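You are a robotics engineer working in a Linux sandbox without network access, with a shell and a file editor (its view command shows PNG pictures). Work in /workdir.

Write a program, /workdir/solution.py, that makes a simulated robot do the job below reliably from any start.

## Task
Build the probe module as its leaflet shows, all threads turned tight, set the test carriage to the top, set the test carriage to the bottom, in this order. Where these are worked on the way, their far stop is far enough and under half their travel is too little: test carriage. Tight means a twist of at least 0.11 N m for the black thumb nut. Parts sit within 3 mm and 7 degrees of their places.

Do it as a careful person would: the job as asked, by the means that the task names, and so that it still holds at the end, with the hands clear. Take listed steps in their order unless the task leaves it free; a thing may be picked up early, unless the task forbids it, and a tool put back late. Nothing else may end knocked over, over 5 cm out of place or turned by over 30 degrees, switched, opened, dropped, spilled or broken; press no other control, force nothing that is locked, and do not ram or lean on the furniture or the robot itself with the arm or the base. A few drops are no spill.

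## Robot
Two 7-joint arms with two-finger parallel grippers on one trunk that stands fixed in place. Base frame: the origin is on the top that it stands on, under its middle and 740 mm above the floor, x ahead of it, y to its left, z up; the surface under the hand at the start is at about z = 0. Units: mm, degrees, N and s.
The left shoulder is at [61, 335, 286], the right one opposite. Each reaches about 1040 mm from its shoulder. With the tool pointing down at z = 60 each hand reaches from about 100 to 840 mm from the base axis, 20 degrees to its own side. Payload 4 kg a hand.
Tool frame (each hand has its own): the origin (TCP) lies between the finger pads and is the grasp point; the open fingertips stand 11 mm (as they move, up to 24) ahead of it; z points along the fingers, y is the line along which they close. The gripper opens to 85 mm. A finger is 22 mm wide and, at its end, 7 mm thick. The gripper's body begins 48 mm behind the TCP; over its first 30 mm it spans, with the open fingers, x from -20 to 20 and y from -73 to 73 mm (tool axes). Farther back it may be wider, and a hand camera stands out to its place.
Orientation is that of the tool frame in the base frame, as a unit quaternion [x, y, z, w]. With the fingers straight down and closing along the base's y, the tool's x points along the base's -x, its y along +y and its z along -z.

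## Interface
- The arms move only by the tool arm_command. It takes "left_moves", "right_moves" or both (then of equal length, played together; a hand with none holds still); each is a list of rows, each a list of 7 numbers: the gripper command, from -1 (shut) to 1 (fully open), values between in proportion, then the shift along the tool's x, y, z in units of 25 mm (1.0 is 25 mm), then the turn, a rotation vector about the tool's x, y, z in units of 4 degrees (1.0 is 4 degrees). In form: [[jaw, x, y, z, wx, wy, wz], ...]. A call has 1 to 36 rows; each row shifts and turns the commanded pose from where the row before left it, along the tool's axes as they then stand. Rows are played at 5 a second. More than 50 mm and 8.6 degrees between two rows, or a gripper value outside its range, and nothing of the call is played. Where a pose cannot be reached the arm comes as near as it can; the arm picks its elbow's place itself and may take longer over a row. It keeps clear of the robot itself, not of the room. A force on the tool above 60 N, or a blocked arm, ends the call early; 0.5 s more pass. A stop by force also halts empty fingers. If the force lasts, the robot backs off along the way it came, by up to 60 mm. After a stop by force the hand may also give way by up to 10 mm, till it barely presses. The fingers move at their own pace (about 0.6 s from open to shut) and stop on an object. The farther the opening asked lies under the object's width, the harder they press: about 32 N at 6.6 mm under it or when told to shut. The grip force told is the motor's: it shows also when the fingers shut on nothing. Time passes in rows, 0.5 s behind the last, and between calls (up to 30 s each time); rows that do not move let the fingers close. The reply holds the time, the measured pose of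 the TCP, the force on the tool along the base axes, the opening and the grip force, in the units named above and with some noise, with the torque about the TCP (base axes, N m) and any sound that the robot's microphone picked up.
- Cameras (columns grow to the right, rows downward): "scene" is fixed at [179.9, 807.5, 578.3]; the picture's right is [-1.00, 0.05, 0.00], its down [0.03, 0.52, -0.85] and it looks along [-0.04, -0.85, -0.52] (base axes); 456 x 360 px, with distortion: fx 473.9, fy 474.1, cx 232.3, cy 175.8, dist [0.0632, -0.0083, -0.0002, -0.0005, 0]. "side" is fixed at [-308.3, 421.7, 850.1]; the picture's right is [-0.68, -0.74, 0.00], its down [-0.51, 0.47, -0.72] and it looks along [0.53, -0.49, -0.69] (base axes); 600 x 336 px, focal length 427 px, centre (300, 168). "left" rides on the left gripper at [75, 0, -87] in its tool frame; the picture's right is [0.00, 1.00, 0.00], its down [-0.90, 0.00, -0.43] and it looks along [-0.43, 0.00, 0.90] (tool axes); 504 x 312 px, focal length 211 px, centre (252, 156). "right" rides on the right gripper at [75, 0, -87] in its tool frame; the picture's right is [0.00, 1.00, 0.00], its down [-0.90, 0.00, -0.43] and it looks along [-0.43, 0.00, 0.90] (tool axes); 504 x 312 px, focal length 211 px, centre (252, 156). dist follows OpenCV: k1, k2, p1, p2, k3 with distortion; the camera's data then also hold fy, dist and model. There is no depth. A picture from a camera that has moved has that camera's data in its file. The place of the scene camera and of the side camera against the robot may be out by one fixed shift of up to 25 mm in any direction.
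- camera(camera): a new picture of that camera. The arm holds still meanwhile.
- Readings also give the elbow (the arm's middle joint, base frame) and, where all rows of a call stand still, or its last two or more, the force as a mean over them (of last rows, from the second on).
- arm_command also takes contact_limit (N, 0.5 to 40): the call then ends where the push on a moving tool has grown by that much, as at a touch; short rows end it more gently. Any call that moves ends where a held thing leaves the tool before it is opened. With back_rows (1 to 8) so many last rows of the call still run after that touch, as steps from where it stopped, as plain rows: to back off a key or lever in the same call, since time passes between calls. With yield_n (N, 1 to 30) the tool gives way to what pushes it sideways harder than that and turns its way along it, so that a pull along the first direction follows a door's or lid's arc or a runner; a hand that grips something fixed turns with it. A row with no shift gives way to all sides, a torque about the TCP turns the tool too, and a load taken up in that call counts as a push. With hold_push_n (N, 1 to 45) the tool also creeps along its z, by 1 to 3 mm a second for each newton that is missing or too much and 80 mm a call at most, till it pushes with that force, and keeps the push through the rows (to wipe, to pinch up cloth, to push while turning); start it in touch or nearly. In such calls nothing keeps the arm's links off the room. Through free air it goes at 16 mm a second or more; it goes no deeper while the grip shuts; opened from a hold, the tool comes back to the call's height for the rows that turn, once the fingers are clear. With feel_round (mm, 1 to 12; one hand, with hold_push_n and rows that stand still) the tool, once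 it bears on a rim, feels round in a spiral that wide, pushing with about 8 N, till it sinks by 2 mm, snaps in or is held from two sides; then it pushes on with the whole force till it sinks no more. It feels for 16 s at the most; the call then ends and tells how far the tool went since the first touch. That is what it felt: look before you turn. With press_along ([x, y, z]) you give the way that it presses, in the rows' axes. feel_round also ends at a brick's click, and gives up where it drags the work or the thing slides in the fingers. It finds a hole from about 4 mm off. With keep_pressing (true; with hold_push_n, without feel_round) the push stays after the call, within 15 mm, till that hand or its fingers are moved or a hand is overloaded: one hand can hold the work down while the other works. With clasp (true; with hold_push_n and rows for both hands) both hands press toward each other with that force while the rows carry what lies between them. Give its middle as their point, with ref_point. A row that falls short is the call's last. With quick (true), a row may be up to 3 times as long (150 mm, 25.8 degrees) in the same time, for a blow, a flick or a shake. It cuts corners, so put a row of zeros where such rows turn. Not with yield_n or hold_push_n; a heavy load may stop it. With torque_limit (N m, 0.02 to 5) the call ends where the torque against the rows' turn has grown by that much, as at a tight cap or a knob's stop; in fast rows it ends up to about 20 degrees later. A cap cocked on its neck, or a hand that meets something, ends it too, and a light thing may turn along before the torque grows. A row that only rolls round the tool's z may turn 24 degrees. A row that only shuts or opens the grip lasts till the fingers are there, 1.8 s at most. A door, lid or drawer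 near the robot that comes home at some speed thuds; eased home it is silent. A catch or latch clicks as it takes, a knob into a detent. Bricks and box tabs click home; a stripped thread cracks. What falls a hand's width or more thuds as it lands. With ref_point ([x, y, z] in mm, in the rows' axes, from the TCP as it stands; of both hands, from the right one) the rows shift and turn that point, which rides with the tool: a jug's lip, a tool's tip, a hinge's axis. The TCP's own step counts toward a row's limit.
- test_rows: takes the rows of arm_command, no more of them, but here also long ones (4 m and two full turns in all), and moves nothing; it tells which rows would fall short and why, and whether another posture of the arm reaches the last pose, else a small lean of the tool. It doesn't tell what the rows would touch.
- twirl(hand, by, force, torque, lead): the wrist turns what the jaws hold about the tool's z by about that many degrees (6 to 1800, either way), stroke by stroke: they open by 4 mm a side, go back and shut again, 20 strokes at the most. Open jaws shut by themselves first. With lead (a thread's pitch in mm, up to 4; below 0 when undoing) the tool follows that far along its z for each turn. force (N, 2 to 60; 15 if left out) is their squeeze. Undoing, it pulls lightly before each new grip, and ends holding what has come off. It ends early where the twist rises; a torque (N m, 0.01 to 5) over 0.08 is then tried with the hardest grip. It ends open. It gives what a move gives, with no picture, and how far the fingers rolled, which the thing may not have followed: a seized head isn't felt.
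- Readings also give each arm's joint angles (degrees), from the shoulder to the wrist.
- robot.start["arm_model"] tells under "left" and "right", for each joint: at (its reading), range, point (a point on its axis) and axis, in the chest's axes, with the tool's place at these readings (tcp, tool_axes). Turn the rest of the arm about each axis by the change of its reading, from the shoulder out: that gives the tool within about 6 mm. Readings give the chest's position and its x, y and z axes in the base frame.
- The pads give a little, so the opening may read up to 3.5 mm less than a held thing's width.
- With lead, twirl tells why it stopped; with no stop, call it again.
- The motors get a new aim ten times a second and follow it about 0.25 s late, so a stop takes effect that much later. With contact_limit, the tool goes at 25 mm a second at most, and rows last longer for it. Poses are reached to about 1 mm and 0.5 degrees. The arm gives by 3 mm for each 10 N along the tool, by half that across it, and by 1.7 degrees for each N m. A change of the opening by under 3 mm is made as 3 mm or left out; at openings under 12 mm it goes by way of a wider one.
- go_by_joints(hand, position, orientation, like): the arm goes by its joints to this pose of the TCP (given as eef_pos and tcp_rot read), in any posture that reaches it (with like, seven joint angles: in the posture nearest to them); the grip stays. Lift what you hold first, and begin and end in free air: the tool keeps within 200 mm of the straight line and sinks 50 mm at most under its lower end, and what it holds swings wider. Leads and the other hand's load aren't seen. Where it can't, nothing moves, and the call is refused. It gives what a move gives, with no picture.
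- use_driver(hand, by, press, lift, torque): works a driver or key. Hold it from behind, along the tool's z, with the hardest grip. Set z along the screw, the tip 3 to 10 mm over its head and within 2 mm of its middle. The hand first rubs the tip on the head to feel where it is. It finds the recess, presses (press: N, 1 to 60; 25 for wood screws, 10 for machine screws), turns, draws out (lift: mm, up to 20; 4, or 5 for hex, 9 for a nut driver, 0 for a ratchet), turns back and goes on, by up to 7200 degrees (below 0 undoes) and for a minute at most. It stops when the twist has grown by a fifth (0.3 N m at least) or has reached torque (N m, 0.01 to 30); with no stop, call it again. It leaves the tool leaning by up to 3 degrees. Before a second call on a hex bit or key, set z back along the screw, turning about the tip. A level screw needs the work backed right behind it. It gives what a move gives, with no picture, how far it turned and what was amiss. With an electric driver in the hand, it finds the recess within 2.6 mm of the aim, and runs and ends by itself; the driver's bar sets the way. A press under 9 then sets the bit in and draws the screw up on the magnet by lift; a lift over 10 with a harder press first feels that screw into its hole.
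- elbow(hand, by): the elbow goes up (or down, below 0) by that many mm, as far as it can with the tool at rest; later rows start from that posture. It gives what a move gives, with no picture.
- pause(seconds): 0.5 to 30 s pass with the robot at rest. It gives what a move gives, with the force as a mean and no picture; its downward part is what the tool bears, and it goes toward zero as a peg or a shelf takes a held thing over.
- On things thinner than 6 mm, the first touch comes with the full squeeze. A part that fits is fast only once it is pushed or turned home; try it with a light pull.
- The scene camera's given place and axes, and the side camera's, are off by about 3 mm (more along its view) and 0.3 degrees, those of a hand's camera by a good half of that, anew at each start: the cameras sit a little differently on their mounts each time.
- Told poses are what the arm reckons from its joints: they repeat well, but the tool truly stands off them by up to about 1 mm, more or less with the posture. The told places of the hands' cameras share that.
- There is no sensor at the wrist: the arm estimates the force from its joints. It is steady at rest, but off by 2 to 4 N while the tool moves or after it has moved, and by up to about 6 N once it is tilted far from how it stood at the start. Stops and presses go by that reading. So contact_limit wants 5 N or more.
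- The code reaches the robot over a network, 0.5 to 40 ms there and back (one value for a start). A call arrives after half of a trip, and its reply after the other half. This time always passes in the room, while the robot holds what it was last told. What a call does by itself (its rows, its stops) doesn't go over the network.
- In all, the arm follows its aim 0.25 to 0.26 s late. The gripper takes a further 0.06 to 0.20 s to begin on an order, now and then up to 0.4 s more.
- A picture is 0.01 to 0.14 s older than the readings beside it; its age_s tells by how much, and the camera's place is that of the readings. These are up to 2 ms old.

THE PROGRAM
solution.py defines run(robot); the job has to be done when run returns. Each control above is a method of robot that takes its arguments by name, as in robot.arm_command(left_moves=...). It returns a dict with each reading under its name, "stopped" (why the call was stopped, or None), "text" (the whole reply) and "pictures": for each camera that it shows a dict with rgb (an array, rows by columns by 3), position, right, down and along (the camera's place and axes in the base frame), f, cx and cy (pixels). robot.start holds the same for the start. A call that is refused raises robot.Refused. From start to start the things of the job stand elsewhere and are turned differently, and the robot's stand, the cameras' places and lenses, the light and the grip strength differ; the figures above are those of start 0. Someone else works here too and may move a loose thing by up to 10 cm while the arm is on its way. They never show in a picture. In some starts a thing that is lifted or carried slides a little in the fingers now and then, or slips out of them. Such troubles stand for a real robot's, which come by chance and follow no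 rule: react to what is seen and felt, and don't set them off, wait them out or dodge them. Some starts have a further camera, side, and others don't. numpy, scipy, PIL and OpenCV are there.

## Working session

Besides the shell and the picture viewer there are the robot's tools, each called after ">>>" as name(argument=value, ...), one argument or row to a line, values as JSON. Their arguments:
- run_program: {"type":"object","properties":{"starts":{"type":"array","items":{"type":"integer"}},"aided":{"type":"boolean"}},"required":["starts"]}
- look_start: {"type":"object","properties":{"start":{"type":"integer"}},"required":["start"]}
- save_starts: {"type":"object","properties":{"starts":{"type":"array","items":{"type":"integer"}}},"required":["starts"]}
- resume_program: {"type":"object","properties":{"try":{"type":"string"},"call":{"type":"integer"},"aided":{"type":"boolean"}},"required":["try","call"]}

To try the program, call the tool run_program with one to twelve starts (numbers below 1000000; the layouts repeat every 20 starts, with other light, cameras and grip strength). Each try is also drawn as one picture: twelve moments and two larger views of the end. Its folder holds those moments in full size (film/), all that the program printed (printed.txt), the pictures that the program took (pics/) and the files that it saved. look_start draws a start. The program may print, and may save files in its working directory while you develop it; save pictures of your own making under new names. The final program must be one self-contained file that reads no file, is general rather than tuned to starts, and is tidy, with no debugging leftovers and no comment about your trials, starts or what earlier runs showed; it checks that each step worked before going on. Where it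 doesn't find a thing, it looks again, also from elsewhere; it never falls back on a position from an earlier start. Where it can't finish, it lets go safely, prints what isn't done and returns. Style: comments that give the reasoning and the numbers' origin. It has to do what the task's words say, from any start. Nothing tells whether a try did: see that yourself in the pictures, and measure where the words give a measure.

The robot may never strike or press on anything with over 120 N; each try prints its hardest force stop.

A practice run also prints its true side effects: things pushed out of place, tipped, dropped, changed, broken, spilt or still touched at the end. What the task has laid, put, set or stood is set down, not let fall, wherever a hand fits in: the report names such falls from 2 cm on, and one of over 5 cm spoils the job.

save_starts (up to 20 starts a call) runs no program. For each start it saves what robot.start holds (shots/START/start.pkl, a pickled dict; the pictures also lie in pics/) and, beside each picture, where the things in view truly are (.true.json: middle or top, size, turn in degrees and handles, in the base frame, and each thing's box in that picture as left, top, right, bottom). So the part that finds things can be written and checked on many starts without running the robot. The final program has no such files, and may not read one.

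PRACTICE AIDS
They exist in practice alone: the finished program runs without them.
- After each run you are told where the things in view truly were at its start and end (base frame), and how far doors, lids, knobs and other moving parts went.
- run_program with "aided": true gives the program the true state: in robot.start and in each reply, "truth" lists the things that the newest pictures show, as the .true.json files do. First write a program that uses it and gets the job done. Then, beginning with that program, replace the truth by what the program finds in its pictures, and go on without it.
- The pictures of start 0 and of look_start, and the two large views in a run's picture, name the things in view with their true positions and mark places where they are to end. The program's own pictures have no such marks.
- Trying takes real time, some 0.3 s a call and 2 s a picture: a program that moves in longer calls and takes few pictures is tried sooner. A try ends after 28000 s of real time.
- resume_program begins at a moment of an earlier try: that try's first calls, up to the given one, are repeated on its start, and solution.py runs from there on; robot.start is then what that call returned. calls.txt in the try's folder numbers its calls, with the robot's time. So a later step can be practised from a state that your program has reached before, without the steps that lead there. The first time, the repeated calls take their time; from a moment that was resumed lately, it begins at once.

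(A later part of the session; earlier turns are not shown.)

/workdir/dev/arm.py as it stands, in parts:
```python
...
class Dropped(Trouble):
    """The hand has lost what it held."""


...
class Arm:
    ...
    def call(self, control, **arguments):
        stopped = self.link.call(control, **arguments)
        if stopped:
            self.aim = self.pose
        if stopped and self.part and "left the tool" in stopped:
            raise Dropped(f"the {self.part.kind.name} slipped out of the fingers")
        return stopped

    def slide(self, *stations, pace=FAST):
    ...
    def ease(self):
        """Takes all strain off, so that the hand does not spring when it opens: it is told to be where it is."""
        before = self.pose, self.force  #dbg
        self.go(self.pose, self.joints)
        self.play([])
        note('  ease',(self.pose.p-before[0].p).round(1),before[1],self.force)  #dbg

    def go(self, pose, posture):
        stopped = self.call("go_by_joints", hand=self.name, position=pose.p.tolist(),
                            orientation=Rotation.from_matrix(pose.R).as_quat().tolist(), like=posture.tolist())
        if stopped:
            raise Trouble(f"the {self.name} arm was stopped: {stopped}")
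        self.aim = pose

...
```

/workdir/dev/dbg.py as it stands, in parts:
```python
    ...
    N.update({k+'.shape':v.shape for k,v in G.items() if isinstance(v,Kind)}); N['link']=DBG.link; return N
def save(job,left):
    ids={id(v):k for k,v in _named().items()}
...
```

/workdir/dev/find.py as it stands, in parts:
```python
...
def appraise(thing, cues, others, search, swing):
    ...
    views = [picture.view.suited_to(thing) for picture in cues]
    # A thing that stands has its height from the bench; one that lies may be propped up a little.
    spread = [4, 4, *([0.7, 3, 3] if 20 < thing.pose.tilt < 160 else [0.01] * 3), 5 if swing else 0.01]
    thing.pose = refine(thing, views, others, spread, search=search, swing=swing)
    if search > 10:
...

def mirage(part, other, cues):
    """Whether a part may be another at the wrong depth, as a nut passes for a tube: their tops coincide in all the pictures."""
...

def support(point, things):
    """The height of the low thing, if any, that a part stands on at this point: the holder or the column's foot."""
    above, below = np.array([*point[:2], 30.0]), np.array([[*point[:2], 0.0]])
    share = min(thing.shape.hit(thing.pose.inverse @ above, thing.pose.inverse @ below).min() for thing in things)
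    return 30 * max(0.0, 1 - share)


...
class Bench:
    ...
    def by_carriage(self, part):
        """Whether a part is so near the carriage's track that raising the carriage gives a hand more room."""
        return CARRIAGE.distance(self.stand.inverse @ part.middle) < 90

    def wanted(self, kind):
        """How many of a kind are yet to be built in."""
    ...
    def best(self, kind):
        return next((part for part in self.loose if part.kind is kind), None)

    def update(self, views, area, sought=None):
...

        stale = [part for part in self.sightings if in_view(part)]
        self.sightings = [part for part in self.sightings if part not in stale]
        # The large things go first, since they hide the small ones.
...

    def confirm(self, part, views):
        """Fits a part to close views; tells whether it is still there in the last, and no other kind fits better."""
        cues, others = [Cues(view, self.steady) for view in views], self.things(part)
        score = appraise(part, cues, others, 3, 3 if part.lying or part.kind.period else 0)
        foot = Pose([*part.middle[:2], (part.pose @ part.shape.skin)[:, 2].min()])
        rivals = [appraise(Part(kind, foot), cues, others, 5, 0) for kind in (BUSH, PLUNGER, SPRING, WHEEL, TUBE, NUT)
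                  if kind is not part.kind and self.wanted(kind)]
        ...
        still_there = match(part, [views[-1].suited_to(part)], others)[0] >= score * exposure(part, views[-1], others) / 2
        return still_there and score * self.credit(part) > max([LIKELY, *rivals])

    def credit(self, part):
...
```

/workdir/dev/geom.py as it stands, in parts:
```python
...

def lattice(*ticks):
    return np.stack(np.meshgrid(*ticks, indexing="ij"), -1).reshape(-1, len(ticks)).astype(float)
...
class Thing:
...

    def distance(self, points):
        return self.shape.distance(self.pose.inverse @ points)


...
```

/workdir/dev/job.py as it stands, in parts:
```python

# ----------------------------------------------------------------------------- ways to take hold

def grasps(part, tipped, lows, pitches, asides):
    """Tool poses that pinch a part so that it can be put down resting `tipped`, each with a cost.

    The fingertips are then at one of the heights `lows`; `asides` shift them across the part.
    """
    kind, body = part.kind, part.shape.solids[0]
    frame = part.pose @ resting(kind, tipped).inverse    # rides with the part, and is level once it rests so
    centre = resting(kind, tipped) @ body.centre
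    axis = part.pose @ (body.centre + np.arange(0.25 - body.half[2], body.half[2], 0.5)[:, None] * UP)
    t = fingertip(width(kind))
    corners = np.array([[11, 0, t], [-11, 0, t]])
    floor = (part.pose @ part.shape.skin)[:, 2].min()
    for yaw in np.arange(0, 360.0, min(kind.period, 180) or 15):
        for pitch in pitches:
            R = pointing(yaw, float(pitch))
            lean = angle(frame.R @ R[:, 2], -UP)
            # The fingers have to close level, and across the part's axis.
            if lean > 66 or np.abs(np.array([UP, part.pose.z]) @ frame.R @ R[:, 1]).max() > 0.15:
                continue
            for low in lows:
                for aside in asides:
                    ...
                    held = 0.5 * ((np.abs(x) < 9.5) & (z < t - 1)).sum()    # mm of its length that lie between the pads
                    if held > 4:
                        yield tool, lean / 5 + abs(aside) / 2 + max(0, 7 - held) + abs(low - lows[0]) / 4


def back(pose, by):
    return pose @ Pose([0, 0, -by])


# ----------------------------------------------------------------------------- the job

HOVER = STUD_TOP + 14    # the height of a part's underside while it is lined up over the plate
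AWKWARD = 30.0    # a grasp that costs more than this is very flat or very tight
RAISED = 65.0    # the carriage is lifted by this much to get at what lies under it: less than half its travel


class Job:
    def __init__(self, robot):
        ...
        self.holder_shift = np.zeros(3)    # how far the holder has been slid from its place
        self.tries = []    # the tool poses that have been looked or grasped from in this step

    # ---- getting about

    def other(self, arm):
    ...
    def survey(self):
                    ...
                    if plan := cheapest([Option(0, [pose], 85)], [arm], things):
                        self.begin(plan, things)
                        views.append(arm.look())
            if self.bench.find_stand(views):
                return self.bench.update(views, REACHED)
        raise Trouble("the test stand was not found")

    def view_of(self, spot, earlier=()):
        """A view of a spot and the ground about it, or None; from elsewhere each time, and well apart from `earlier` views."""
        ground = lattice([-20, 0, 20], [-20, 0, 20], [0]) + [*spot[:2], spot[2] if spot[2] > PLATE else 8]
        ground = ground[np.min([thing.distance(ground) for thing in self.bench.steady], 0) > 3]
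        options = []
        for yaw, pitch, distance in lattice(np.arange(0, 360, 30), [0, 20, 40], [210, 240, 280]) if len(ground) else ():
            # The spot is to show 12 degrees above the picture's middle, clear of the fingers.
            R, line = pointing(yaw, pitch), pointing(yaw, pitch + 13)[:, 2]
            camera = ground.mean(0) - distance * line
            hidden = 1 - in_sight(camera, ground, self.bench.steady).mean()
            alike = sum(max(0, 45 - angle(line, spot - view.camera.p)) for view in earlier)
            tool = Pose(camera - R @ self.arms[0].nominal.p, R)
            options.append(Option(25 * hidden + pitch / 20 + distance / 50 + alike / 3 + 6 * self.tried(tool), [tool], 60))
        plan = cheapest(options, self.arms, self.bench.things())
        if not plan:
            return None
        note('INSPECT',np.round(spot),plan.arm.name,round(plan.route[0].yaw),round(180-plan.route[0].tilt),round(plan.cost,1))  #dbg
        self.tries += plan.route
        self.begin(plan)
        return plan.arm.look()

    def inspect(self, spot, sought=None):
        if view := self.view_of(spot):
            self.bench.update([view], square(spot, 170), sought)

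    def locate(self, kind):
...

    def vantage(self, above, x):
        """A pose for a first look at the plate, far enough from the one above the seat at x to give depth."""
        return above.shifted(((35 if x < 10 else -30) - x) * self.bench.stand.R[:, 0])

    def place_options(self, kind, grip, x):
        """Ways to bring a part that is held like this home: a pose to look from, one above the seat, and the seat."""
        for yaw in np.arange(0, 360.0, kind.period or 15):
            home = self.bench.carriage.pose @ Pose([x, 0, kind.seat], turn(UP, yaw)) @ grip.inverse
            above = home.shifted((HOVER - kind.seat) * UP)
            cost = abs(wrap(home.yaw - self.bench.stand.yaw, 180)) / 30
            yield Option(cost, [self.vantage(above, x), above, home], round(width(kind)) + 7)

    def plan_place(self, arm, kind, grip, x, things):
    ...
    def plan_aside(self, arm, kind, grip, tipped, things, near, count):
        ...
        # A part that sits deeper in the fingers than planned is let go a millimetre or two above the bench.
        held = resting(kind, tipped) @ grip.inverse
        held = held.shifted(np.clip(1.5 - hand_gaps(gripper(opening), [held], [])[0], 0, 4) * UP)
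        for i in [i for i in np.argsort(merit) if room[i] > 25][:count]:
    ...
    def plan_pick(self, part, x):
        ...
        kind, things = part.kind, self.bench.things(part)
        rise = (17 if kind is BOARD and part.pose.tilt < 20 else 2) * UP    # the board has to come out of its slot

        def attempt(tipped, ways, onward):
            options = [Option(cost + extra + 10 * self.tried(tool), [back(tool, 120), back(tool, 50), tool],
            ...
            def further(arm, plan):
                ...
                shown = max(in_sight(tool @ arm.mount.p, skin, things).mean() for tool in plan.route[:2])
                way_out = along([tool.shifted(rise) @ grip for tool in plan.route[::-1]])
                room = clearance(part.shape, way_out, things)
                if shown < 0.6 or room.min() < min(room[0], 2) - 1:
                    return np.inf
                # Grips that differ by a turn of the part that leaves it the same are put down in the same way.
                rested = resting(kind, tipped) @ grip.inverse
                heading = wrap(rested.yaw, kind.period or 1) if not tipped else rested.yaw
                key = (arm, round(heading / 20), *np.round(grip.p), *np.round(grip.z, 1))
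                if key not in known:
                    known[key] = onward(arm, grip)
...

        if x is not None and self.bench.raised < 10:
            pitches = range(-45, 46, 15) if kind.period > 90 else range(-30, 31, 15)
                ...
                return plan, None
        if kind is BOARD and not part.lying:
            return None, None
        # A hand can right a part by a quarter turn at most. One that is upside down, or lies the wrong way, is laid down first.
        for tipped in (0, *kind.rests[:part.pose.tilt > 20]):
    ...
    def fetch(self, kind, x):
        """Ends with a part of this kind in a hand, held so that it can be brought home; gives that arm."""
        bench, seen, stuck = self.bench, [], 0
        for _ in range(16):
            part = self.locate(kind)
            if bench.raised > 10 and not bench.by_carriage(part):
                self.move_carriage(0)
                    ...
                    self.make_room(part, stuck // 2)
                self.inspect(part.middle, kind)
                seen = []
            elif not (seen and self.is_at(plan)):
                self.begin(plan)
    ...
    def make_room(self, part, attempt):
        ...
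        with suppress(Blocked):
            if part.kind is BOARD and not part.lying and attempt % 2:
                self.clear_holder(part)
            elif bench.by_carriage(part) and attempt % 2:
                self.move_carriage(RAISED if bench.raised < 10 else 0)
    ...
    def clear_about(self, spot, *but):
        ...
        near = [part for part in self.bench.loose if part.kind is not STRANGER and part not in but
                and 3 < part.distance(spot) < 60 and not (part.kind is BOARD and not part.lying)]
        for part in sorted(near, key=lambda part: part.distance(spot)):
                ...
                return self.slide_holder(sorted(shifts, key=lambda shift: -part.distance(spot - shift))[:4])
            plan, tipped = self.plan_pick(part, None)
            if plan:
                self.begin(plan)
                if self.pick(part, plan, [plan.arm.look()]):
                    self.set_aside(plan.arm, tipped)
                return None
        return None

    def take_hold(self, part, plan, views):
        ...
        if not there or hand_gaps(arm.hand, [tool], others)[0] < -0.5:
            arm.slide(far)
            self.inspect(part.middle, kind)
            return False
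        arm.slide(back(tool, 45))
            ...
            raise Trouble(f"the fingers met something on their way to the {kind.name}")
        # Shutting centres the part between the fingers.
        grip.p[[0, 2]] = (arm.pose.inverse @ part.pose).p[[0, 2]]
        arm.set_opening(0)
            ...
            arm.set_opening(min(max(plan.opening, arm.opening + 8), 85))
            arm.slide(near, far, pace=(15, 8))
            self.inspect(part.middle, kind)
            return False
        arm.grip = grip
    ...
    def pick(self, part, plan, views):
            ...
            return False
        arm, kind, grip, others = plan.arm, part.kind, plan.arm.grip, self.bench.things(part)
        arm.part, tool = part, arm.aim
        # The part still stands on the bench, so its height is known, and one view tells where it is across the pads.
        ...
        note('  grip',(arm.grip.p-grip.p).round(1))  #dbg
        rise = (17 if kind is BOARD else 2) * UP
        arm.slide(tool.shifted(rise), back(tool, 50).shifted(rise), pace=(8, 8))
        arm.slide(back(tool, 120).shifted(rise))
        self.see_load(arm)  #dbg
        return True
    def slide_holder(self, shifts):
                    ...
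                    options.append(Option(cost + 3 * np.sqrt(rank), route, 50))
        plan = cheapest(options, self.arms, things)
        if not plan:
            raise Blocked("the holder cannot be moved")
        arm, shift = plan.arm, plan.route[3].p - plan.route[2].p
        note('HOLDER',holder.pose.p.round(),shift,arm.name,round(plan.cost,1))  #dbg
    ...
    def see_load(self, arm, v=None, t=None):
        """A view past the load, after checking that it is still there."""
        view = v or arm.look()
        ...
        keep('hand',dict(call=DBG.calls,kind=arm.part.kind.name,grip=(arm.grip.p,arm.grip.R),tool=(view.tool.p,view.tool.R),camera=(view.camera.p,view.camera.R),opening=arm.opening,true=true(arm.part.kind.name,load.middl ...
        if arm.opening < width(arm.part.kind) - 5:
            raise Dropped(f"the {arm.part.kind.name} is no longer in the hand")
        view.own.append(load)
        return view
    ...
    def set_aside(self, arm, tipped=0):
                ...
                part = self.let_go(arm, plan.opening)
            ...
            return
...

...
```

View /workdir/tmp/a.png

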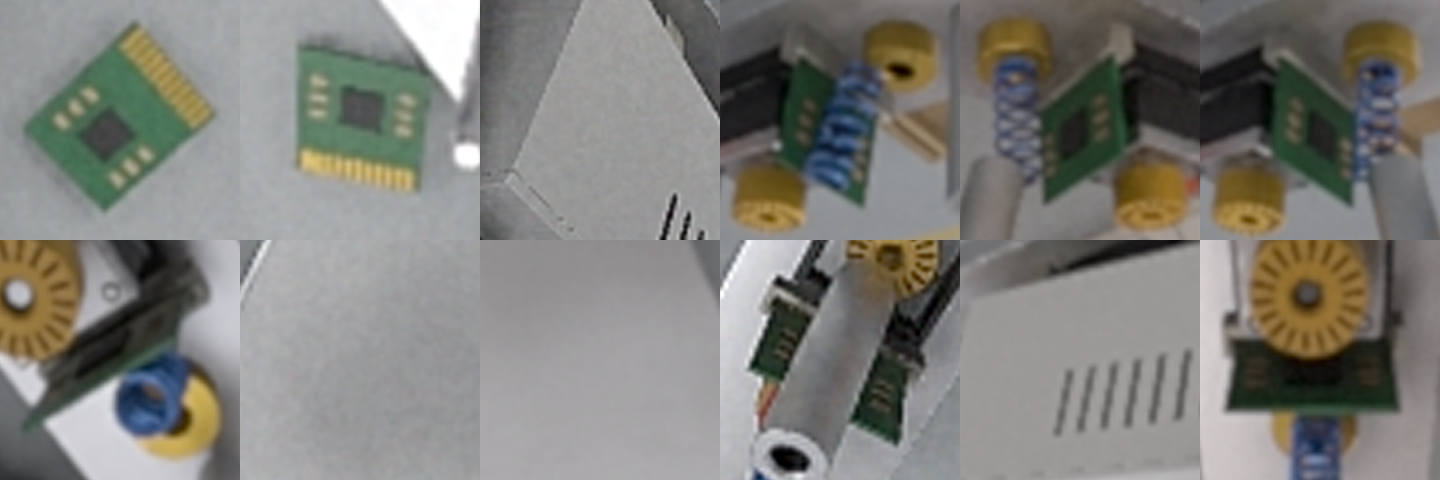

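```bash
cd /workdir && export OMP_NUM_THREADS=1 OPENBLAS_NUM_THREADS=1 && cat > /tmp/e.py <<'E'
from ed import sub
sub('models','''Shape([rod(9.7, 0, 14, "black", bore=3.2)]),
           0, (90,), 3''','''Shape([rod(9.7, 4, 14, "black", bore=3.2), rod(6, 0, 4, "black")]),
           0, (90, 180), 3''')
sub('models','''Shape([box(-0.8, 0.8, -18, 18, 0, 40, "green"), box(-2, 2, -6, 6, 19, 31, "black")]),''',
'''Shape([box(-0.8, 0.8, -18, 18, 0, 40, "green"), box(-2.3, 2.3, -6, 6, 19, 31, "black"),
                                    box(-1, 1, -18, 18, 0, 7, "brass")]),''')
sub('find','''    # A thing that stands has its height from the bench; one that lies may be propped up a little.
    spread = [4, 4, *([0.7, 3, 3] if 20 < thing.pose.tilt < 160 else [0.01] * 3), 5 if swing else 0.01]
''','''    # A thing that stands has its height from the bench; one that lies may be propped up a little.
    spread = [4, 4, *([2, 4, 4] if thing.aloft else [0.7, 2, 2] if thing.askew else [0.01] * 3), 5 if swing else 0.01]
''')
sub('geom','''    def distance(self, points):
        return self.shape.distance(self.pose.inverse @ points)
''','''    @property
    def foot(self):
        """The height of its lowest point."""
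        return (self.pose @ self.shape.skin)[:, 2].min()

    @property
    def aloft(self):
        """Whether it has come to rest on something tall."""
        return self.foot > 28

    @property
    def askew(self):
        return 2 < self.pose.tilt < 178

    def distance(self, points):
        return self.shape.distance(self.pose.inverse @ points)
''')
sub('find','''def mirage(''','''def tumbles(kind, step):
    """Turns about `step` degrees apart that cover the ways in which a dropped part may come to rest."""
    for tilt in np.arange(0, {COVER: 30, SPRING: 90, TUBE: 90}.get(kind, 180) + step / 2, step):
        for heading in np.linspace(0, 360, round(360 * abs(np.sin(np.radians(tilt))) / step) or 1, endpoint=False):
            for spin in np.arange(0, min(kind.period, 180) or 1, step):
                yield turn(UP, heading) @ turn(Y, tilt) @ turn(UP, spin)


def wild_guesses(cues, kind, spot, others, count):
    """The poses, at any height and any angle, at which a part that has fallen onto a spot stands out most."""
    body, step = kind.shape.solids[0], max(2.5, kind.shape.radius / 15)
    span = np.arange(-60, 61, step)
    centres = lattice(span, span, np.arange(step / 2, STUD_TOP + 35, step)) + spot * [1, 1, 0]
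    # It rests on something, and it has its paint wherever it is seen from.
    room = np.min([thing.distance(centres) for thing in others if thing.distance(spot) < 250], 0)
    centres = centres[(room > 0) & (np.minimum(room, centres[:, 2]) < kind.shape.radius + 5)]
    paint, seen, grains = np.zeros(len(centres)), np.full(len(centres), 0.3), []
    for picture in cues:
        view = picture.view.suited_to(Thing(kind.shape, Pose(spot)))
        scale = view.f / np.linalg.norm(spot - view.camera.p)
        likeness = cv2.GaussianBlur(picture.likeness(body.paint), (0, 0), 3 * scale)
        shown = view.shows(centres, others)
        paint[shown] += likeness[tuple(view.project(centres[shown]).round().astype(int).T[::-1])]
        seen += shown
        # Edges that known things account for are left out, and the others widened to the grid's step.
        novel = np.ones(view.rgb.shape[:2], np.float32)
        for thing in others:
            for pixel in view.outline(thing, [other for other in others if other is not thing]).pixels:
                cv2.circle(novel, pixel.round().astype(int).tolist(), 2, 0.3, -1)
        grains.append((view, cv2.GaussianBlur(view.grain * novel[..., None], (0, 0), step * scale / 2)))
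    paint = paint / seen * (seen > 2)
    keep = np.argsort(-paint)[:(paint > 0.5 * paint.max()).sum() if body.paint in GREYS else 1500][:30000]
    found = []
    for R in tumbles(kind, max(10, np.degrees(2.5 * step / kind.shape.radius))):
        pose, score = Pose(centres[keep[0]] - R @ body.centre, R), 0
        for view, grain in grains:
            edges = view.outline(Thing(kind.shape, pose))
            if len(edges.points):
                edges = Edges(*(column[::len(column) // 30 + 1] for column in edges))
                score = score + view.agreement(edges, centres[keep] - centres[keep[0]], grain).mean(1)
        score = score * (0.3 + 0.7 * paint[keep])
        found.append((score.max(), Pose(centres[keep[score.argmax()]] - R @ body.centre, R)))
    return [pose for _, pose in sorted(found, key=lambda pair: -pair[0])[:count]]


def mirage(''')
sub('see','''    def agreement(self, edges, shifts):''','''    def agreement(self, edges, shifts, grain=None):''')
sub('see','found = sample(self.grain, self.project','found = sample(self.grain if grain is None else grain, self.project')
sub('models','''Kind = namedtuple("Kind", "name shape period rests low seat mouth push", defaults=[(), 0, 0, 0, 0])
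''','''Kind = namedtuple("Kind", "name shape period rests low seat mouth push", defaults=[(), 0, 0, 0, 0])
''')
E
cd dev && PYTHONPATH=. python /tmp/e.py && cd .. && cat > tmp/t83.py <<'E'
from falls import *
ims=[]
D=list(falls(sys.argv[1])); sel=list(map(int,sys.argv[2:])) or range(len(D))
for i in sel:
    d=D[i]; t=d['true']; b=d['bench']; k=d['kind']
    if not t or np.abs(np.subtract(t['centre'],d['at'])[:2]).max()>68: continue
    t0=time.process_time(); others=b.things(); cues=[Cues(v,b.steady) for v in d['views']]
    spot=np.array([*d['at'][:2],65.]); G=wild_guesses(cues,k,spot,others,20); t1=time.process_time()
    R=[]
    for g in G:
        p=Part(k,g); p.pose=refine(p,[c.view.suited_to(p) for c in cues],others,[3,3,3,6,6,6],search=2.4)
        p.score=appraise(p,cues,others,1.6,0.1); R.append(p)
    j=np.argmax([p.score for p in R]); p=R[j]; wrong=[q for q in R if np.linalg.norm(q.middle-p.middle)>5 or angle(q.pose.z,p.pose.z)>25]
    print(i,k.name,'t %.0f+%.0f'%(t1-t0,time.process_time()-t1),'rank',j,'score %.2f'%p.score,'wrong %.2f'%max([q.score for q in wrong]+[0]),'err',(p.middle-t['centre']).round(1),'tilt %.0f/%d'%(p.pose.tilt,t['tilt']),'gap %.1f'%min(p.foot,clearance(k.shape,[p.pose],others)[0]),flush=True)
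    ims+=[overlay(v,[p],crop=p,size=180) for v in d['views']]
sheet(ims,8,'/workdir/tmp/%s.png'%os.environ.get('O','a'))
E
cd tmp; (O=a python t83.py '035*' 0 1 2 4 7 8 9 > /tmp/p1.txt 2>&1 & O=b python t83.py '035*' 5 10 11 12 13 14 > /tmp/p2.txt 2>&1; wait); cat /tmp/p1.txt /tmp/p2.txt
```

```text
0 guide bush t 2+2 rank 0 score 0.56 wrong 0.40 err [-0.6  0.4 -0.7] tilt 179/180 gap -1.0
1 plunger t 5+2 rank 18 score 0.54 wrong 0.39 err [-0.1  0.1 -0.8] tilt 2/0 gap -0.8
2 spring t 2+2 rank 16 score 0.19 wrong 0.17 err [ -4.9  -4.2 -16.2] tilt 36/0 gap -3.0
4 plunger t 5+2 rank 0 score 0.41 wrong 0.18 err [ 0.6 -1.1 -0.4] tilt 69/69 gap -2.7
7 motor t 28+2 rank 9 score 0.21 wrong 0.21 err [ 16.1  -3.7 -23.7] tilt 171/90 gap -24.8
8 spacer tube t 40+2 rank 0 score 0.35 wrong 0.22 err [1.9 4.  1.5] tilt 22/16 gap -5.8
9 spacer tube t 40+2 rank 3 score 0.18 wrong 0.12 err [-25.1  58.1 -83.2] tilt 85/0 gap -8.9
5 spring t 2+1 rank 5 score 0.31 wrong 0.30 err [-2.5 -8.6  3.7] tilt 57/90 gap -4.6
10 cover t 30+3 rank 1 score 0.36 wrong 0.20 err [-0.5  9.1 10.2] tilt 19/8 gap -20.7
11 thumb nut t 1+2 rank 2 score 0.38 wrong 0.35 err [ 3.7  0.4 -6.7] tilt 26/8 gap 8.3
12 spacer tube t 41+2 rank 1 score 0.39 wrong 0.33 err [ 1.5  0.7 -0.6] tilt 23/21 gap -2.7
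13 cover t 26+2 rank 2 score 0.42 wrong 0.16 err [ 1.   0.5 -1.2] tilt 9/9 gap -27.6
14 thumb nut t 1+2 rank 0 score 0.70 wrong 0.43 err [ 1.   0.2 -1.3] tilt 8/10 gap 0.9
```

```bash
cd /workdir && export OMP_NUM_THREADS=1 OPENBLAS_NUM_THREADS=1 && cp -r dev dev_bak_1330 && cat > /tmp/e.py <<'E'
from ed import sub
# ---- models
sub('models','''    """A part, or a sighting of one with its score."""

    def __init__(self, kind, pose, score=0.0):
        super().__init__(kind.shape, pose)
        self.kind, self.score = kind, score
''','''    """A part, or a sighting of one with its score. One that has tumbled keeps the views that it was found in."""

    def __init__(self, kind, pose, score=0.0):
        super().__init__(kind.shape, pose)
        self.kind, self.score, self.views = kind, score, []
''')
sub('models','''    @property
    def top(self):''','''    @property
    def in_holder(self):
        return self.kind is BOARD and not self.lying and not self.views

    @property
    def top(self):''')
# ---- find
sub('find','''    span = np.arange(-60, 61, step)
''','''    span = np.arange(-90, 91, step)
''')
sub('find','''    keep = np.argsort(-paint)[:(paint > 0.5 * paint.max()).sum() if body.paint in GREYS else 1500][:30000]
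''','''    merit = paint / paint.max() - np.linalg.norm((centres - spot)[:, :2], axis=1) / 200
    keep = np.argsort(-merit)[:25000 if body.paint in ("steel", "white") else 2500]
''')
sub('find','''    def wanted(self, kind):''','''    def seated_at(self, kind, x):
        return next((part for part in self.seated if part.kind is kind and abs((self.stand.inverse @ part.pose.p)[0] - x) < 10), None)

    def seat(self, part, x):
        """Takes note that a part is on its way home at x; it is given the pose that it has there."""
        yaw = part.pose.yaw - self.stand.yaw
        yaw -= wrap(yaw, min(part.kind.period, 180) or 1)
        part.pose, part.views = self.carriage.pose @ Pose([x, 0, part.kind.seat], turn(UP, yaw)), []
        self.seated.append(part)

    def wanted(self, kind):''')
sub('find','''        return next((part for part in self.loose if part.kind is kind), None)
''','''        """The part of a kind to take next: one that has tumbled, or else the one that is seen best."""
        return min((part for part in self.loose if part.kind is kind), key=lambda part: not part.views, default=None)
''')
sub('find','''        stale = [part for part in self.sightings if in_view(part)]
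''','''        stale = [part for part in self.sightings if in_view(part) and not part.views]
''')
sub('find','''    def confirm(self, part, views):
        """Fits a part to close views; tells whether it is still there in the last, and no other kind fits better."""
        cues, others = [Cues(view, self.steady) for view in views], self.things(part)
        score = appraise(part, cues, others, 3, 3 if part.lying or part.kind.period else 0)
        foot = Pose([*part.middle[:2], (part.pose @ part.shape.skin)[:, 2].min()])
''','''    def find_fallen(self, kind, views, spot):
        """Reads views from several sides for a part that has fallen onto a spot. It may even have dropped into its seat."""
        before = [part for part in self.loose if part.score > LIKELY and not part.overlaps(Part(kind, Pose(spot)))]
        self.update(views, square(spot, 200), kind)
        others = self.steady + [part for part in self.loose if part.score > LIKELY and any(map(part.overlaps, before))]
        level = [part.pose for part in self.sightings if part.kind is kind and part not in others and part.score > LIKELY]
        seats = [x for its, x in STEPS if its is kind and not self.seated_at(kind, x)]
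        cues, found = [Cues(view, self.steady) for view in views], []
        poses = [self.carriage.pose @ Pose([x, 0, z]) for x in seats for z in np.linspace(kind.seat, kind.mouth, 4)]
        for pose in level + poses + wild_guesses(cues, kind, spot, others, 24):
            part = Part(kind, pose)
            part.pose = refine(part, [view.suited_to(part) for view in views], others, [3, 3, 3, 6, 6, 6], search=2.4)
            # It neither hangs in the air nor lies in the bench.
            gap = min(part.foot, clearance(kind.shape, [part.pose], others)[0])
            if part.foot > -3 and gap < 4:
                part.score = appraise(part, cues, others, 1.6, 0.1)
                found.append(part)
        part = max(found, key=lambda part: part.score, default=None)
        note('FOUND',*([kind.name,(self.stand.inverse@part.middle).round(1),round(part.pose.tilt),round(part.pose.yaw),round(part.score,2),'foot',round(part.foot,1),'level',len(level),'next',max([round(q.score,2) for q in found if angle(q.pose.z,part.pose.z)>25 or not q.overlaps(part)]+[0]),part.middle.round(1),true(kind.name,part.middle)] if part else ['nothing']))  #dbg
        if not part or part.score < 0.28:
            return
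        self.sightings = [other for other in self.sightings if other in others or not other.overlaps(part)]
        local = self.carriage.pose.inverse @ part.pose
        for x in seats:
            square_on = local.tilt < 7 and abs(wrap(local.yaw, min(kind.period, 180) or 1)) < 7
            if square_on and np.hypot(local.p[0] - x, local.p[1]) < 2.5 and kind.seat - 3 < local.p[2] < kind.mouth + 2:
                return self.seat(part, x)
        # What rests on the bench in one of the usual ways is known better by that than by its own fit.
        tipped = min((0, *kind.rests), key=lambda tipped: abs(tipped - part.pose.tilt))
        if abs(part.foot) < 2 and abs(tipped - part.pose.tilt) < 6 and not (kind is BOARD and not tipped):
            axis = np.cross(part.pose.z, UP)
            part.pose = Pose(part.pose.p, turn(unit(axis), part.pose.tilt - tipped) @ part.pose.R)
            part.pose = part.pose.shifted(-part.foot * UP)
        else:
            part.views = views
        part.score = max(part.score, SURE)
        self.sightings.append(part)

    def confirm(self, part, views):
        """Fits a part to close views; tells whether it is still there in the last, and no other kind fits better."""
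        cues, others = [Cues(view, self.steady) for view in part.views + views], self.things(part)
        score = appraise(part, cues, others, 3, 3 if part.lying or part.kind.period else 0)
        foot = Pose([*part.middle[:2], part.foot])
''')
sub('find','''        return still_there and score * self.credit(part) > max([LIKELY, *rivals])
''','''        return still_there and score * self.credit(part) > (0.25 if part.views else max([LIKELY, *rivals]))
''')
# ---- arm
sub('arm','''    """The hand has lost what it held."""
''','''    """A part is not where the hand had it or left it; it has fallen from its last known pose."""

    def __init__(self, part):
        super().__init__(f"the {part.kind.name} fell")
        self.part = part
''')
sub('arm','''        stopped = self.link.call(control, **arguments)
        if stopped:
            self.aim = self.pose
        if stopped and self.part and "left the tool" in stopped:
            raise Dropped(f"the {self.part.kind.name} slipped out of the fingers")
        return stopped
''','''        before = self.pose
        stopped = self.link.call(control, **arguments)
        if stopped:
            self.aim = self.pose
        if self.part and ("left the tool" in (stopped or "") or self.opening < width(self.part.kind) - 5):
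            # A call ends where the load leaves the hand; if this one did not, it had left before.
            part, self.part, self.aim = self.part, None, self.pose
            part.pose = (self.pose if stopped else before) @ self.grip
            raise Dropped(part)
        return stopped
''')
# ---- job
sub('job','''    frame = part.pose @ resting(kind, tipped).inverse    # rides with the part, and is level once it rests so
    centre = resting(kind, tipped) @ body.centre
    axis = part.pose @ (body.centre + np.arange(0.25 - body.half[2], body.half[2], 0.5)[:, None] * UP)
    t = fingertip(width(kind))
    corners = np.array([[11, 0, t], [-11, 0, t]])
    floor = (part.pose @ part.shape.skin)[:, 2].min()
    for yaw in np.arange(0, 360.0, min(kind.period, 180) or 15):
        for pitch in pitches:
            R = pointing(yaw, float(pitch))
            lean = angle(frame.R @ R[:, 2], -UP)
            # The fingers have to close level, and across the part's axis.
            if lean > 66 or np.abs(np.array([UP, part.pose.z]) @ frame.R @ R[:, 1]).max() > 0.15:
                continue
''','''    rest, floor = resting(kind, tipped), part.foot
    centre = rest @ body.centre
    axis = part.pose @ (body.centre + np.arange(0.25 - body.half[2], body.half[2], 0.5)[:, None] * UP)
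    t = fingertip(width(kind))
    corners = np.array([[11, 0, t], [-11, 0, t]])
    # The turns about the part's axis that leave it the same; for a round one, from that at which the fingers close level.
    turns = np.arange(0, 360.0, min(kind.period, 180) or 15) + (0 if kind.period else bearing(part.pose.R[2]))
    for spin, yaw in lattice(turns, [0, 180]) if tipped else lattice([0], turns):
        frame = part.pose.turned(spin) @ rest.inverse    # rides with the part, and is level once it rests so
        for pitch in pitches:
            R = pointing(yaw, float(pitch))
            lean, slope = angle(frame.R @ R[:, 2], -UP), abs(UP @ frame.R @ R[:, 1])
            if lean > 66 or slope > (0.7 if part.views else 0.15):
                continue
''')
sub('job','''                    if held > 4:
                        yield tool, lean / 5 + abs(aside) / 2 + max(0, 7 - held) + abs(low - lows[0]) / 4
''','''                    if held > 4 or kind is BOARD and part.lying:
                        yield tool, lean / 5 + 10 * slope + abs(aside) / 2 + max(0, 7 - held) + abs(low - lows[0]) / 4
''')
sub('geom','''def lattice(''','''def bearing(v):
    return float(np.degrees(np.arctan2(v[1], v[0])))


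def lattice(''')
sub('job','''def back(pose, by):
    return pose @ Pose([0, 0, -by])
''','''def back(pose, by):
    return pose @ Pose([0, 0, -by])


def way_out(part, tool):
    """The tool poses that take a part away: straight up from the module, else off its ground and back along the fingers."""
    if part.aloft:
        return [tool.shifted(max(HOVER - part.foot, 20) * share * UP) for share in (0.5, 1)] * 1
    rise = (17 if part.in_holder else 2) * UP
    return [back(tool, by).shifted(rise) for by in (0, 50, 120)]
'''.replace('] * 1',']'))
sub('job','''# ----------------------------------------------------------------------------- ways to take hold

''','''# ----------------------------------------------------------------------------- ways to take hold

HOVER = STUD_TOP + 14    # the height of a part's underside while it is lined up over the plate


''')
sub('job','''HOVER = STUD_TOP + 14    # the height of a part's underside while it is lined up over the plate
AWKWARD''','AWKWARD')
sub('job','''        self.tries = []    # the tool poses that have been looked or grasped from in this step
''','''        self.tries = []    # the tool poses that have been looked or grasped from in this step
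        self.fallen = []    # the parts that have fallen and not been looked for since
        self.checked = []    # those that have been seen to sit in their places
''')
sub('job','''    def view_of(self, spot, earlier=()):
        """A view of a spot and the ground about it, or None; from elsewhere each time, and well apart from `earlier` views."""
''','''    def view_of(self, spot, things, earlier=()):
        """A view of a spot and the ground about it, or None; from elsewhere each time, and well apart from `earlier` views."""
''')
sub('job','''        plan = cheapest(options, self.arms, self.bench.things())
        if not plan:
            return None
''','''        plan = cheapest(options, self.arms, things)
        if not plan:
            return None
''')
sub('job','''        self.begin(plan)
        return plan.arm.look()

    def inspect(self, spot, sought=None):
        if view := self.view_of(spot):
            self.bench.update([view], square(spot, 170), sought)
''','''        self.begin(plan, things)
        return plan.arm.look()

    def inspect(self, spot, sought=None):
        if view := self.view_of(spot, self.bench.things()):
            self.bench.update([view], square(spot, 170), sought)

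    def look_under(self, fallen):
        """Looks for a part that has fallen, from four sides: it may have come to rest on anything, at any angle."""
        bench, views = self.bench, []
        bench.sightings = [part for part in bench.sightings if part is not fallen]
        spot = np.array([*fallen.middle[:2], support(fallen.middle, bench.steady, fallen.middle[2]) + 10])
        # Till it is found, it may stand up anywhere about that spot.
        shroud = Thing(Shape([rod(70, 0, spot[2] + 90)], 15), Pose(spot * [1, 1, 0]))
        for _ in range(4):
            if view := self.view_of(spot, bench.things() + [shroud], views):
                views.append(view)
        if len(views) > 1:
            bench.find_fallen(fallen.kind, views, spot)
        # The spring and the board are held so lightly that it may have knocked them out.
        if bench.carriage.distance(spot) < 70 and bench.wanted(COVER):
            self.checked = [part for part in self.checked if part.kind not in (SPRING, BOARD)]

    def look_again(self, part):
        if part.views:
            self.look_under(part)
        else:
            self.inspect(part.middle, part.kind)
''')
sub('find','''def support(point, things):
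    """The height of the low thing, if any, that a part stands on at this point: the holder or the column's foot."""
    above, below = np.array([*point[:2], 30.0]), np.array([[*point[:2], 0.0]])
    share = min(thing.shape.hit(thing.pose.inverse @ above, thing.pose.inverse @ below).min() for thing in things)
    return 30 * max(0.0, 1 - share)
''','''def support(point, things, height=30.0):
    """The height of what a part would stand on under a point; low down, that is the holder or the column's foot."""
    above, below = np.array([*point[:2], height]), np.array([[*point[:2], 0.0]])
    share = min(thing.shape.hit(thing.pose.inverse @ above, thing.pose.inverse @ below).min() for thing in things)
    return height * max(0.0, 1 - share)
''')
sub('job','''    def vantage(self, above, x):
        """A pose for a first look at the plate, far enough from the one above the seat at x to give depth."""
        return above.shifted(((35 if x < 10 else -30) - x) * self.bench.stand.R[:, 0])

''','')
sub('job','''        """Ways to bring a part that is held like this home: a pose to look from, one above the seat, and the seat."""
        for yaw in np.arange(0, 360.0, kind.period or 15):
            home = self.bench.carriage.pose @ Pose([x, 0, kind.seat], turn(UP, yaw)) @ grip.inverse
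            above = home.shifted((HOVER - kind.seat) * UP)
            cost = abs(wrap(home.yaw - self.bench.stand.yaw, 180)) / 30
            yield Option(cost, [self.vantage(above, x), above, home], round(width(kind)) + 7)
''','''        """Ways to bring a part that is held like this home: a pose beside the plate, one above the seat, and the seat.

        Views from the first two give the plate's depth.
        """
        for yaw, side in lattice(np.arange(0, 360, kind.period or 15), [-1, 1]):
            home = self.bench.carriage.pose @ Pose([x, 0, kind.seat], turn(UP, yaw)) @ grip.inverse
            above = home.shifted((HOVER - kind.seat) * UP)
            beside = above.shifted(side * (48 + width(kind) / 2) * self.bench.stand.R[:, 1])
            yield Option(abs(wrap(home.yaw - self.bench.stand.yaw, 180)) / 30, [beside, above, home], round(width(kind)) + 7)
''')
sub('job','''            route = [self.vantage(grip.shifted(19 * UP), x), grip.shifted(19 * UP), grip]
''','''            route = [grip.shifted(19 * UP - 1.5 * x * bench.stand.R[:, 0]), grip.shifted(19 * UP), grip]
''')
sub('job','''        held = resting(kind, tipped) @ grip.inverse
        held = held.shifted(''','''        spin = bearing(grip.R[2])    # about the part's axis, so that the hand is on its upper side if it is laid down
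        held = resting(kind, tipped) @ grip.turned(spin - wrap(spin, min(kind.period, 180) or 1)).inverse
        held = held.shifted(''')
sub('job','''        rise = (17 if kind is BOARD and part.pose.tilt < 20 else 2) * UP    # the board has to come out of its slot

''','''
''')
sub('job','''                way_out = along([tool.shifted(rise) @ grip for tool in plan.route[::-1]])
                room = clearance(part.shape, way_out, things)
                if shown < 0.6 or room.min() < min(room[0], 2) - 1:
                    return np.inf
                # Grips that differ by a turn of the part that leaves it the same are put down in the same way.
                rested = resting(kind, tipped) @ grip.inverse
                heading = wrap(rested.yaw, kind.period or 1) if not tipped else rested.yaw
                key = (arm, round(heading / 20), *np.round(grip.p), *np.round(grip.z, 1))
''','''                if part.aloft:
                    clear = clearance(gripper(plan.opening), along(plan.route[-1:] + way_out(part, plan.route[-1])), things).min() > 0
                else:
                    room = clearance(part.shape, [tool @ grip for tool in along(way_out(part, plan.route[-1]))], things)
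                    clear = shown > 0.6 and room.min() > min(room[0], 2) - 1
                if not clear:
                    return np.inf
                # Grips that differ by a turn of the part that leaves it the same are put down in the same way.
                key = (arm, kind is BOARD and grip.R[1, 1] > 0, *np.round(grip.p), *np.round(grip.z, 1))
''')
sub('job','''        if kind is BOARD and not part.lying:
            return None, None
''','''        if part.in_holder:
            return None, None
''')
sub('job','''            part = self.locate(kind)
            if bench.raised > 10''','''            if x is not None and bench.seated_at(kind, x):
                return None
            part = self.locate(kind)
            if bench.raised > 10'''.replace('x is not None and ',''))
sub('job','''        """Ends with a part of this kind in a hand, held so that it can be brought home; gives that arm."""''',
'''        """Takes a part of this kind so that it can be brought home; gives that arm, or None if it is found to be there."""''')
sub('job','''                self.inspect(part.middle, kind)
                seen = []
''','''                self.look_again(part)
                seen = []
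''')
sub('job','''            if part.kind is BOARD and not part.lying and attempt % 2:
                self.clear_holder(part)
            elif bench.by_carriage(part) and attempt % 2:''','''            if part.in_holder and attempt % 2:
                self.clear_holder(part)
            elif bench.by_carriage(part) and attempt % 2:''')
sub('find','''        return CARRIAGE.distance(self.stand.inverse @ part.middle) < 90
''','''        return not part.aloft and CARRIAGE.distance(self.stand.inverse @ part.middle) < 90
''')
sub('job','''                and 3 < part.distance(spot) < 60 and not (part.kind is BOARD and not part.lying)]''','''                and 3 < part.distance(spot) < 60 and not part.in_holder]''')
sub('job','''            plan, tipped = self.plan_pick(part, None)
            if plan:
                self.begin(plan)
                if self.pick(part, plan, [plan.arm.look()]):
                    self.set_aside(plan.arm, tipped)
                return None
        return None
''','''            if self.move_aside(part):
                break
        return None

    def move_aside(self, part):
        """Has a go at putting a part elsewhere; tells whether there was a way to."""
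        plan, tipped = self.plan_pick(part, None)
        if plan:
            self.begin(plan)
            if self.pick(part, plan, [plan.arm.look()]):
                self.set_aside(plan.arm, tipped)
        return bool(plan)
''')
sub('job','''            arm.slide(far)
            self.inspect(part.middle, kind)
''','''            arm.slide(far)
            self.look_again(part)
''')
sub('job','''            arm.slide(near, far, pace=(15, 8))
            self.inspect(part.middle, kind)
''','''            arm.slide(near, far, pace=(15, 8))
            self.look_again(part)
''')
sub('job','''        # Shutting centres the part between the fingers.
''','''        if kind is BOARD and part.foot < 1 and part.lying:
            # Its edges are only 2 mm over the bench, so the fingertips go right down.
            arm.press(3)
        # Shutting centres the part between the fingers.
''')
sub('job','''        rise = (17 if kind is BOARD else 2) * UP
        arm.slide(tool.shifted(rise), back(tool, 50).shifted(rise), pace=(8, 8))
        arm.slide(back(tool, 120).shifted(rise))
''','''        *near, far = way_out(part, tool)
        if not part.aloft:
            arm.slide(*near, pace=(8, 8))
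        elif arm.feel_to((near[0], 4), limit=12):
            # It is jammed; a pull would only lift the carriage.
            self.let_go(arm, plan.opening)
            raise Dropped(part)
        arm.slide(far)
''')
sub('job','''        arm, kind, grip, others = plan.arm, part.kind, plan.arm.grip, self.bench.things(part)
''','''        arm, grip, others = plan.arm, plan.arm.grip, self.bench.things(part)
''')
sub('job','''        if arm.opening < width(arm.part.kind) - 5:
            raise Dropped(f"the {arm.part.kind.name} is no longer in the hand")
''','')
sub('job','''        """A view past the load, after checking that it is still there."""''','''        """A view past the load."""''')
sub('job','''                part.pose, part.score = rest.shifted(-(rest @ kind.shape.skin)[:, 2].min() * UP), SURE + 0.1
                self.bench.sightings.append(part)
''','''                self.bench.sightings.append(Part(kind, rest.shifted(-Thing(kind.shape, rest).foot * UP), SURE + 0.1))
''')
sub('job','''                part = self.let_go(arm, plan.opening)
                rest = down @ arm.grip
''','''                self.let_go(arm, plan.opening)
                rest = down @ arm.grip
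''')
sub('job','''            part = self.let_go(arm, plan.opening)
            part.pose = bench.carriage.pose @ Pose([x, 0, kind.seat], (bench.carriage.pose.inverse @ home @ arm.grip).R)
            bench.seated.append(part)
            arm.slide(Pose([*arm.pose.p[:2], above.p[2]], arm.aim.R), pace=(15, 8))
            return part
''','''            bench.seat(self.let_go(arm, plan.opening), x)
            return arm.slide(Pose([*arm.pose.p[:2], above.p[2]], arm.aim.R), pace=(15, 8))
''')
sub('job','''        """Brings the load to its seat and gives it; if it will not go in, it is set aside."""''','''        """Brings the load to its seat; if it will not go in, it is set aside."""''')
sub('job','''        if excess is not None and excess <= 2:
            return
        # A nut that stands proud is turned again; any other part is loose again.
        if excess is None or part.kind is not NUT:
            self.bench.seated.remove(part)
        if excess is not None:
            part.pose, part.score = part.pose.shifted(excess * UP), SURE
            self.bench.sightings += [part] * (part.kind is not NUT)
        raise Trouble(f"the {part.kind.name} does not sit in its place")
''','''        if excess is None:
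            self.bench.seated.remove(part)
            raise Dropped(part)
        if excess > 2:
            # A nut that stands proud is turned again; any other part is loose again.
            part.pose, part.score = part.pose.shifted(excess * UP), SURE
            if part.kind is not NUT:
                self.bench.seated.remove(part)
                self.bench.sightings.append(part)
            raise Trouble(f"the {part.kind.name} does not sit in its place")
        self.checked.append(part)
''')
sub('job','''    def build_in(self, kind, x):
        """One step of the leaflet. After trouble it goes on from where it got to."""
        bench = self.bench
        there = [part for part in bench.seated if part.kind is kind and abs((bench.stand.inverse @ part.pose.p)[0] - x) < 10]
        part = there[0] if there else self.place(self.fetch(kind, x), x)
        if kind is NUT:
''','''    @property
    def to_build(self):
        return [(kind, x) for kind, x in STEPS if not self.checked or self.bench.seated_at(kind, x) not in self.checked]

    def build_on(self):
        """The next step of the leaflet, from wherever it has got to. What has fallen onto the module goes first."""
        bench = self.bench
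        in_the_way = [part.kind for part in bench.loose if part.aloft]
        if COVER in in_the_way and self.to_build[0][0] is not COVER:
            self.move_aside(bench.best(COVER))
        kind, x = min(self.to_build, key=lambda step: step[0] not in in_the_way or step[0] is COVER)
        if arm := self.fetch(kind, x):
            self.place(arm, x)
        part = bench.seated_at(kind, x)
        if kind is NUT:
''')
sub('job','''        """After trouble: gets the hands clear and empty."""
        for arm in self.arms:
            if arm.part and arm.opening < width(arm.part.kind) - 5:
                arm.part = None
            if arm.busy:''','''        """After trouble: gets the hands clear and empty, and finds what has fallen."""
        for arm in self.arms:
            if arm.busy:''')
sub('job','''            if arm.part:
                self.set_aside(arm)
''','''            if arm.part:
                self.set_aside(arm)
        while self.fallen:
            self.look_under(self.fallen[0])
            self.fallen.pop(0)
''')
sub('job','''                if isinstance(trouble, Dropped):
                    for arm in self.arms:
                        arm.part = None
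''','''                if isinstance(trouble, Dropped):
                    self.fallen.append(trouble.part)
''')
s=open('job.py').read(); i=s.index('    def finish(self):')
s=s[:i]+'''    def finish(self):
        self.fallen.clear()
        self.recover()
        for arm in self.arms:
            if self.bench.stand:
                self.park(arm, self.bench.things())


def run(robot):
    restore(robot)  #dbg
    job = Job(robot)
    try:
        if not job.bench.stand:  #dbg
          job.persist(job.survey)
        # A step is done over if a falling part may have undone it.
        for _ in range(2 * len(STEPS)):
            if job.to_build:
                save(job)  #dbg
                job.persist(job.build_on)
        if job.to_build:
            raise Trouble("parts kept coming out again")
        save(job)  #dbg
        job.persist(lambda: job.move_carriage(TRAVEL, 0))
    except Trouble as trouble:
        left = [f"the {kind.name}" for kind, _ in job.to_build] + ["the carriage's run to the top and the bottom"]
        print(f"Stopped, because {trouble}. Not done: {', '.join(left)}.")
    try:
        job.persist(job.finish)
    except Trouble as trouble:
        print(f"The hands are not clear, because {trouble}.")
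    note('END',len(job.to_build))  #dbg
'''
s=s.replace('''        if not job.bench.stand:  #dbg
          job.persist(job.survey)
''','''        if job.bench.stand: job.survey = lambda: None  #dbg
        job.persist(job.survey)
''')
open('job.py','w').write(s)
s=open('dbg.py').read()
s=s.replace('def save(job,left):','def save(job):\n    left=len(job.to_build); job.__dict__.pop("survey",None)')
open('dbg.py','w').write(s)
E
cd dev && PYTHONPATH=. python /tmp/e.py && cd .. && python dev/build.py && grep -n "bearing" dev/job.py
```

```text
2356 lines
20:    turns = np.arange(0, 360.0, min(kind.period, 180) or 15) + (0 if kind.period else bearing(part.pose.R[2]))
243:        spin = bearing(grip.R[2])    # about the part's axis, so that the hand is on its upper side if it is laid down
595:        for bearing, yaw, pitch in lattice([-120, -105, -90, -75, -60, 60, 75, 90, 105, 120], np.arange(0, 360, 30), [0, 25]):
597:            eye, R = spot + 150 * (bench.stand.R @ turn(UP, bearing) @ X + UP), pointing(yaw, pitch)
602:                options.append(Option(abs(abs(bearing) - best) / 10 + 6 * self.tried(tool), [tool], 36))
```

```bash
cd /workdir && export OMP_NUM_THREADS=1 OPENBLAS_NUM_THREADS=1 && cat > /tmp/e.py <<'E'
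from ed import sub
sub('job','for bearing, yaw, pitch in lattice([-120','for side, yaw, pitch in lattice([-120')
sub('job','turn(UP, bearing) @ X + UP)','turn(UP, side) @ X + UP)')
sub('job','abs(abs(bearing) - best)','abs(abs(side) - best)')
sub('job','''            self.move_aside(bench.best(COVER))
''','''            if not self.move_aside(bench.best(COVER)):
                raise Trouble("the cover cannot be taken off the module")
            return
''')
sub('job','bench.steady, fallen.middle[2]) + 10]','bench.steady, fallen.middle[2] + 10) + 10]')
sub('job','arm.press(3)','arm.press(6)')
sub('find',' and not part.overlaps(Part(kind, Pose(spot)))]',']')
sub('find','part.score = max(part.score, SURE)','part.score = max(part.score, SURE) + 0.2')
sub('models','and not self.lying and not self.views','and not self.lying and self.foot < 3')
E
cd dev && PYTHONPATH=. python /tmp/e.py && cd .. && cat >> dev/ft.py <<'E'
def next_case():
    import os,glob,json
    for f in sorted(glob.glob('/workdir/tmp/cases/*.json')):
        try: os.rename(f,f+'.used'); return json.load(open(f+'.used'))
        except OSError: pass
class INJ: count=None; rnd=None; where=None
_call=Arm.call
def _drop(arm,control,**k):
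    if arm.part and INJ.where:
        b=INJ.job.bench; local=b.stand.inverse@(arm.pose@arm.grip).p; rows=k.get(arm.name+'_moves'); f=INJ.rnd.uniform(.25,1)
        moving=rows and any(np.abs(r[1:4]).max()>.02 for r in rows)
        here={'lift':moving and local[2]>20 and 'contact_limit' not in k,'travel':control=='go_by_joints','beside':moving and abs(local[2]-HOVER)<4 and np.abs(np.array(rows)[:,1:4].sum(0)).max()>1.5 and 'contact_limit' not in k,
              'descent':moving and 'contact_limit' in k and local[2]>HOVER-5}[INJ.where]
        if here:
            where,INJ.where=INJ.where,None; jaw=(width(arm.part.kind)+5)/42.5-1; key=arm.name+'_moves'
            if rows:
                rows=[list(r) for r in rows if np.abs(r[1:]).max()>0]
                if where=='descent': rows=rows[:max(1,int(len(rows)*f*.6))]
                else: rows=[[r[0],*(np.array(r[1:])/2).tolist()] for r in rows for _ in (0,1)]; rows=rows[:max(1,round(len(rows)*f))]
                rows[-1][0]=jaw
            else:
                q=arm.joints+f*(np.array(k['like'])-arm.joints); p,R=arm.chain.forward(q)[:2]; arm.go(Pose(p[0],R[0]),q)
                rows=[[jaw if i else -1,*INJ.v,0,0,0,0] for i in range(3)]
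            arm.link.call('arm_command',**{key:rows+[[jaw,0,0,0,0,0,0]]*2+[[-1,0,0,0,0,0,0]]*2})
            part,arm.part,arm.aim=arm.part,None,arm.pose; part.pose=arm.pose@arm.grip
            note('INJECT',part.kind.name,where,(b.stand.inverse@part.middle).round())
            raise Dropped(part)
    return _call(arm,control,**k)
Arm.call=_drop
_ff=Bench.find_fallen
def _kept(b,kind,views,spot):
    keep('falls',dict(kind=kind.name,at=spot,mode='',truth=[t for t in DBG.truth if kind.name.split()[-1] in t['name']],stand=b.stand.p,seated=[(p.kind.name,p.pose.p,p.pose.R) for p in b.seated],
         loose=[(p.kind.name,p.pose.p,p.pose.R) for p in b.loose if p.kind is not STRANGER],fixed=[(t.pose.p,t.pose.R) for t in b.fixed if t.shape is LEAFLET],
         views=[dict(picture={k:v.picture[k] for k in('rgb','f','cx','cy')},camera=(v.camera.p,v.camera.R),tool=(v.tool.p,v.tool.R)) for v in views]))
    _ff(b,kind,views,spot)
Bench.find_fallen=_kept
E
cat > dev/e14.py <<'E'

MAX_TROUBLES=8
def run(robot):
    import os; INJ.rnd=rnd=np.random.default_rng(int.from_bytes(os.urandom(4),'little')); case=next_case(); note('CASE',case)
    job=INJ.job=Job(robot); b=job.bench; from_truth(job,robot.start['truth'])
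    try:
        for i,(kind,x) in enumerate(STEPS[:case['first']+len(case['drops'])]):
            if i<case['first']:
                try:
                    if arm:=quick_pick(job,kind,x): quick_place(job,arm,x); job.checked.append(b.seated[-1]); continue
                except Dropped as e: job.fallen.append(e.part); job.recover()
            else: INJ.where=case['drops'][i-case['first']]; INJ.v=rnd.normal(0,.3,2).tolist()
            for _ in range(5):
                if any(s in job.to_build for s in STEPS[:i+1]): save(job); job.persist(job.build_on)
            if i>=case['first']: note('DONE',kind.name,(kind,x) not in job.to_build)
    except Trouble as e: note('FAILED',e)
E
cat > tmp/cases.py <<'E'
import sys,json,os,shutil
shutil.rmtree('/workdir/tmp/cases',ignore_errors=True); os.makedirs('/workdir/tmp/cases')
W=dict(l='lift',t='travel',b='beside',d='descent',n=None)
for i,a in enumerate(sys.argv[1:]):
    k,w=a.split(':'); json.dump(dict(first=int(k),drops=[W[c] for c in w]),open(f'/workdir/tmp/cases/{i:02d}.json','w'))
E
python tmp/cases.py 0:btb 4:tbt && python dev/build.py job ft e14
```

```text
2441 lines
```

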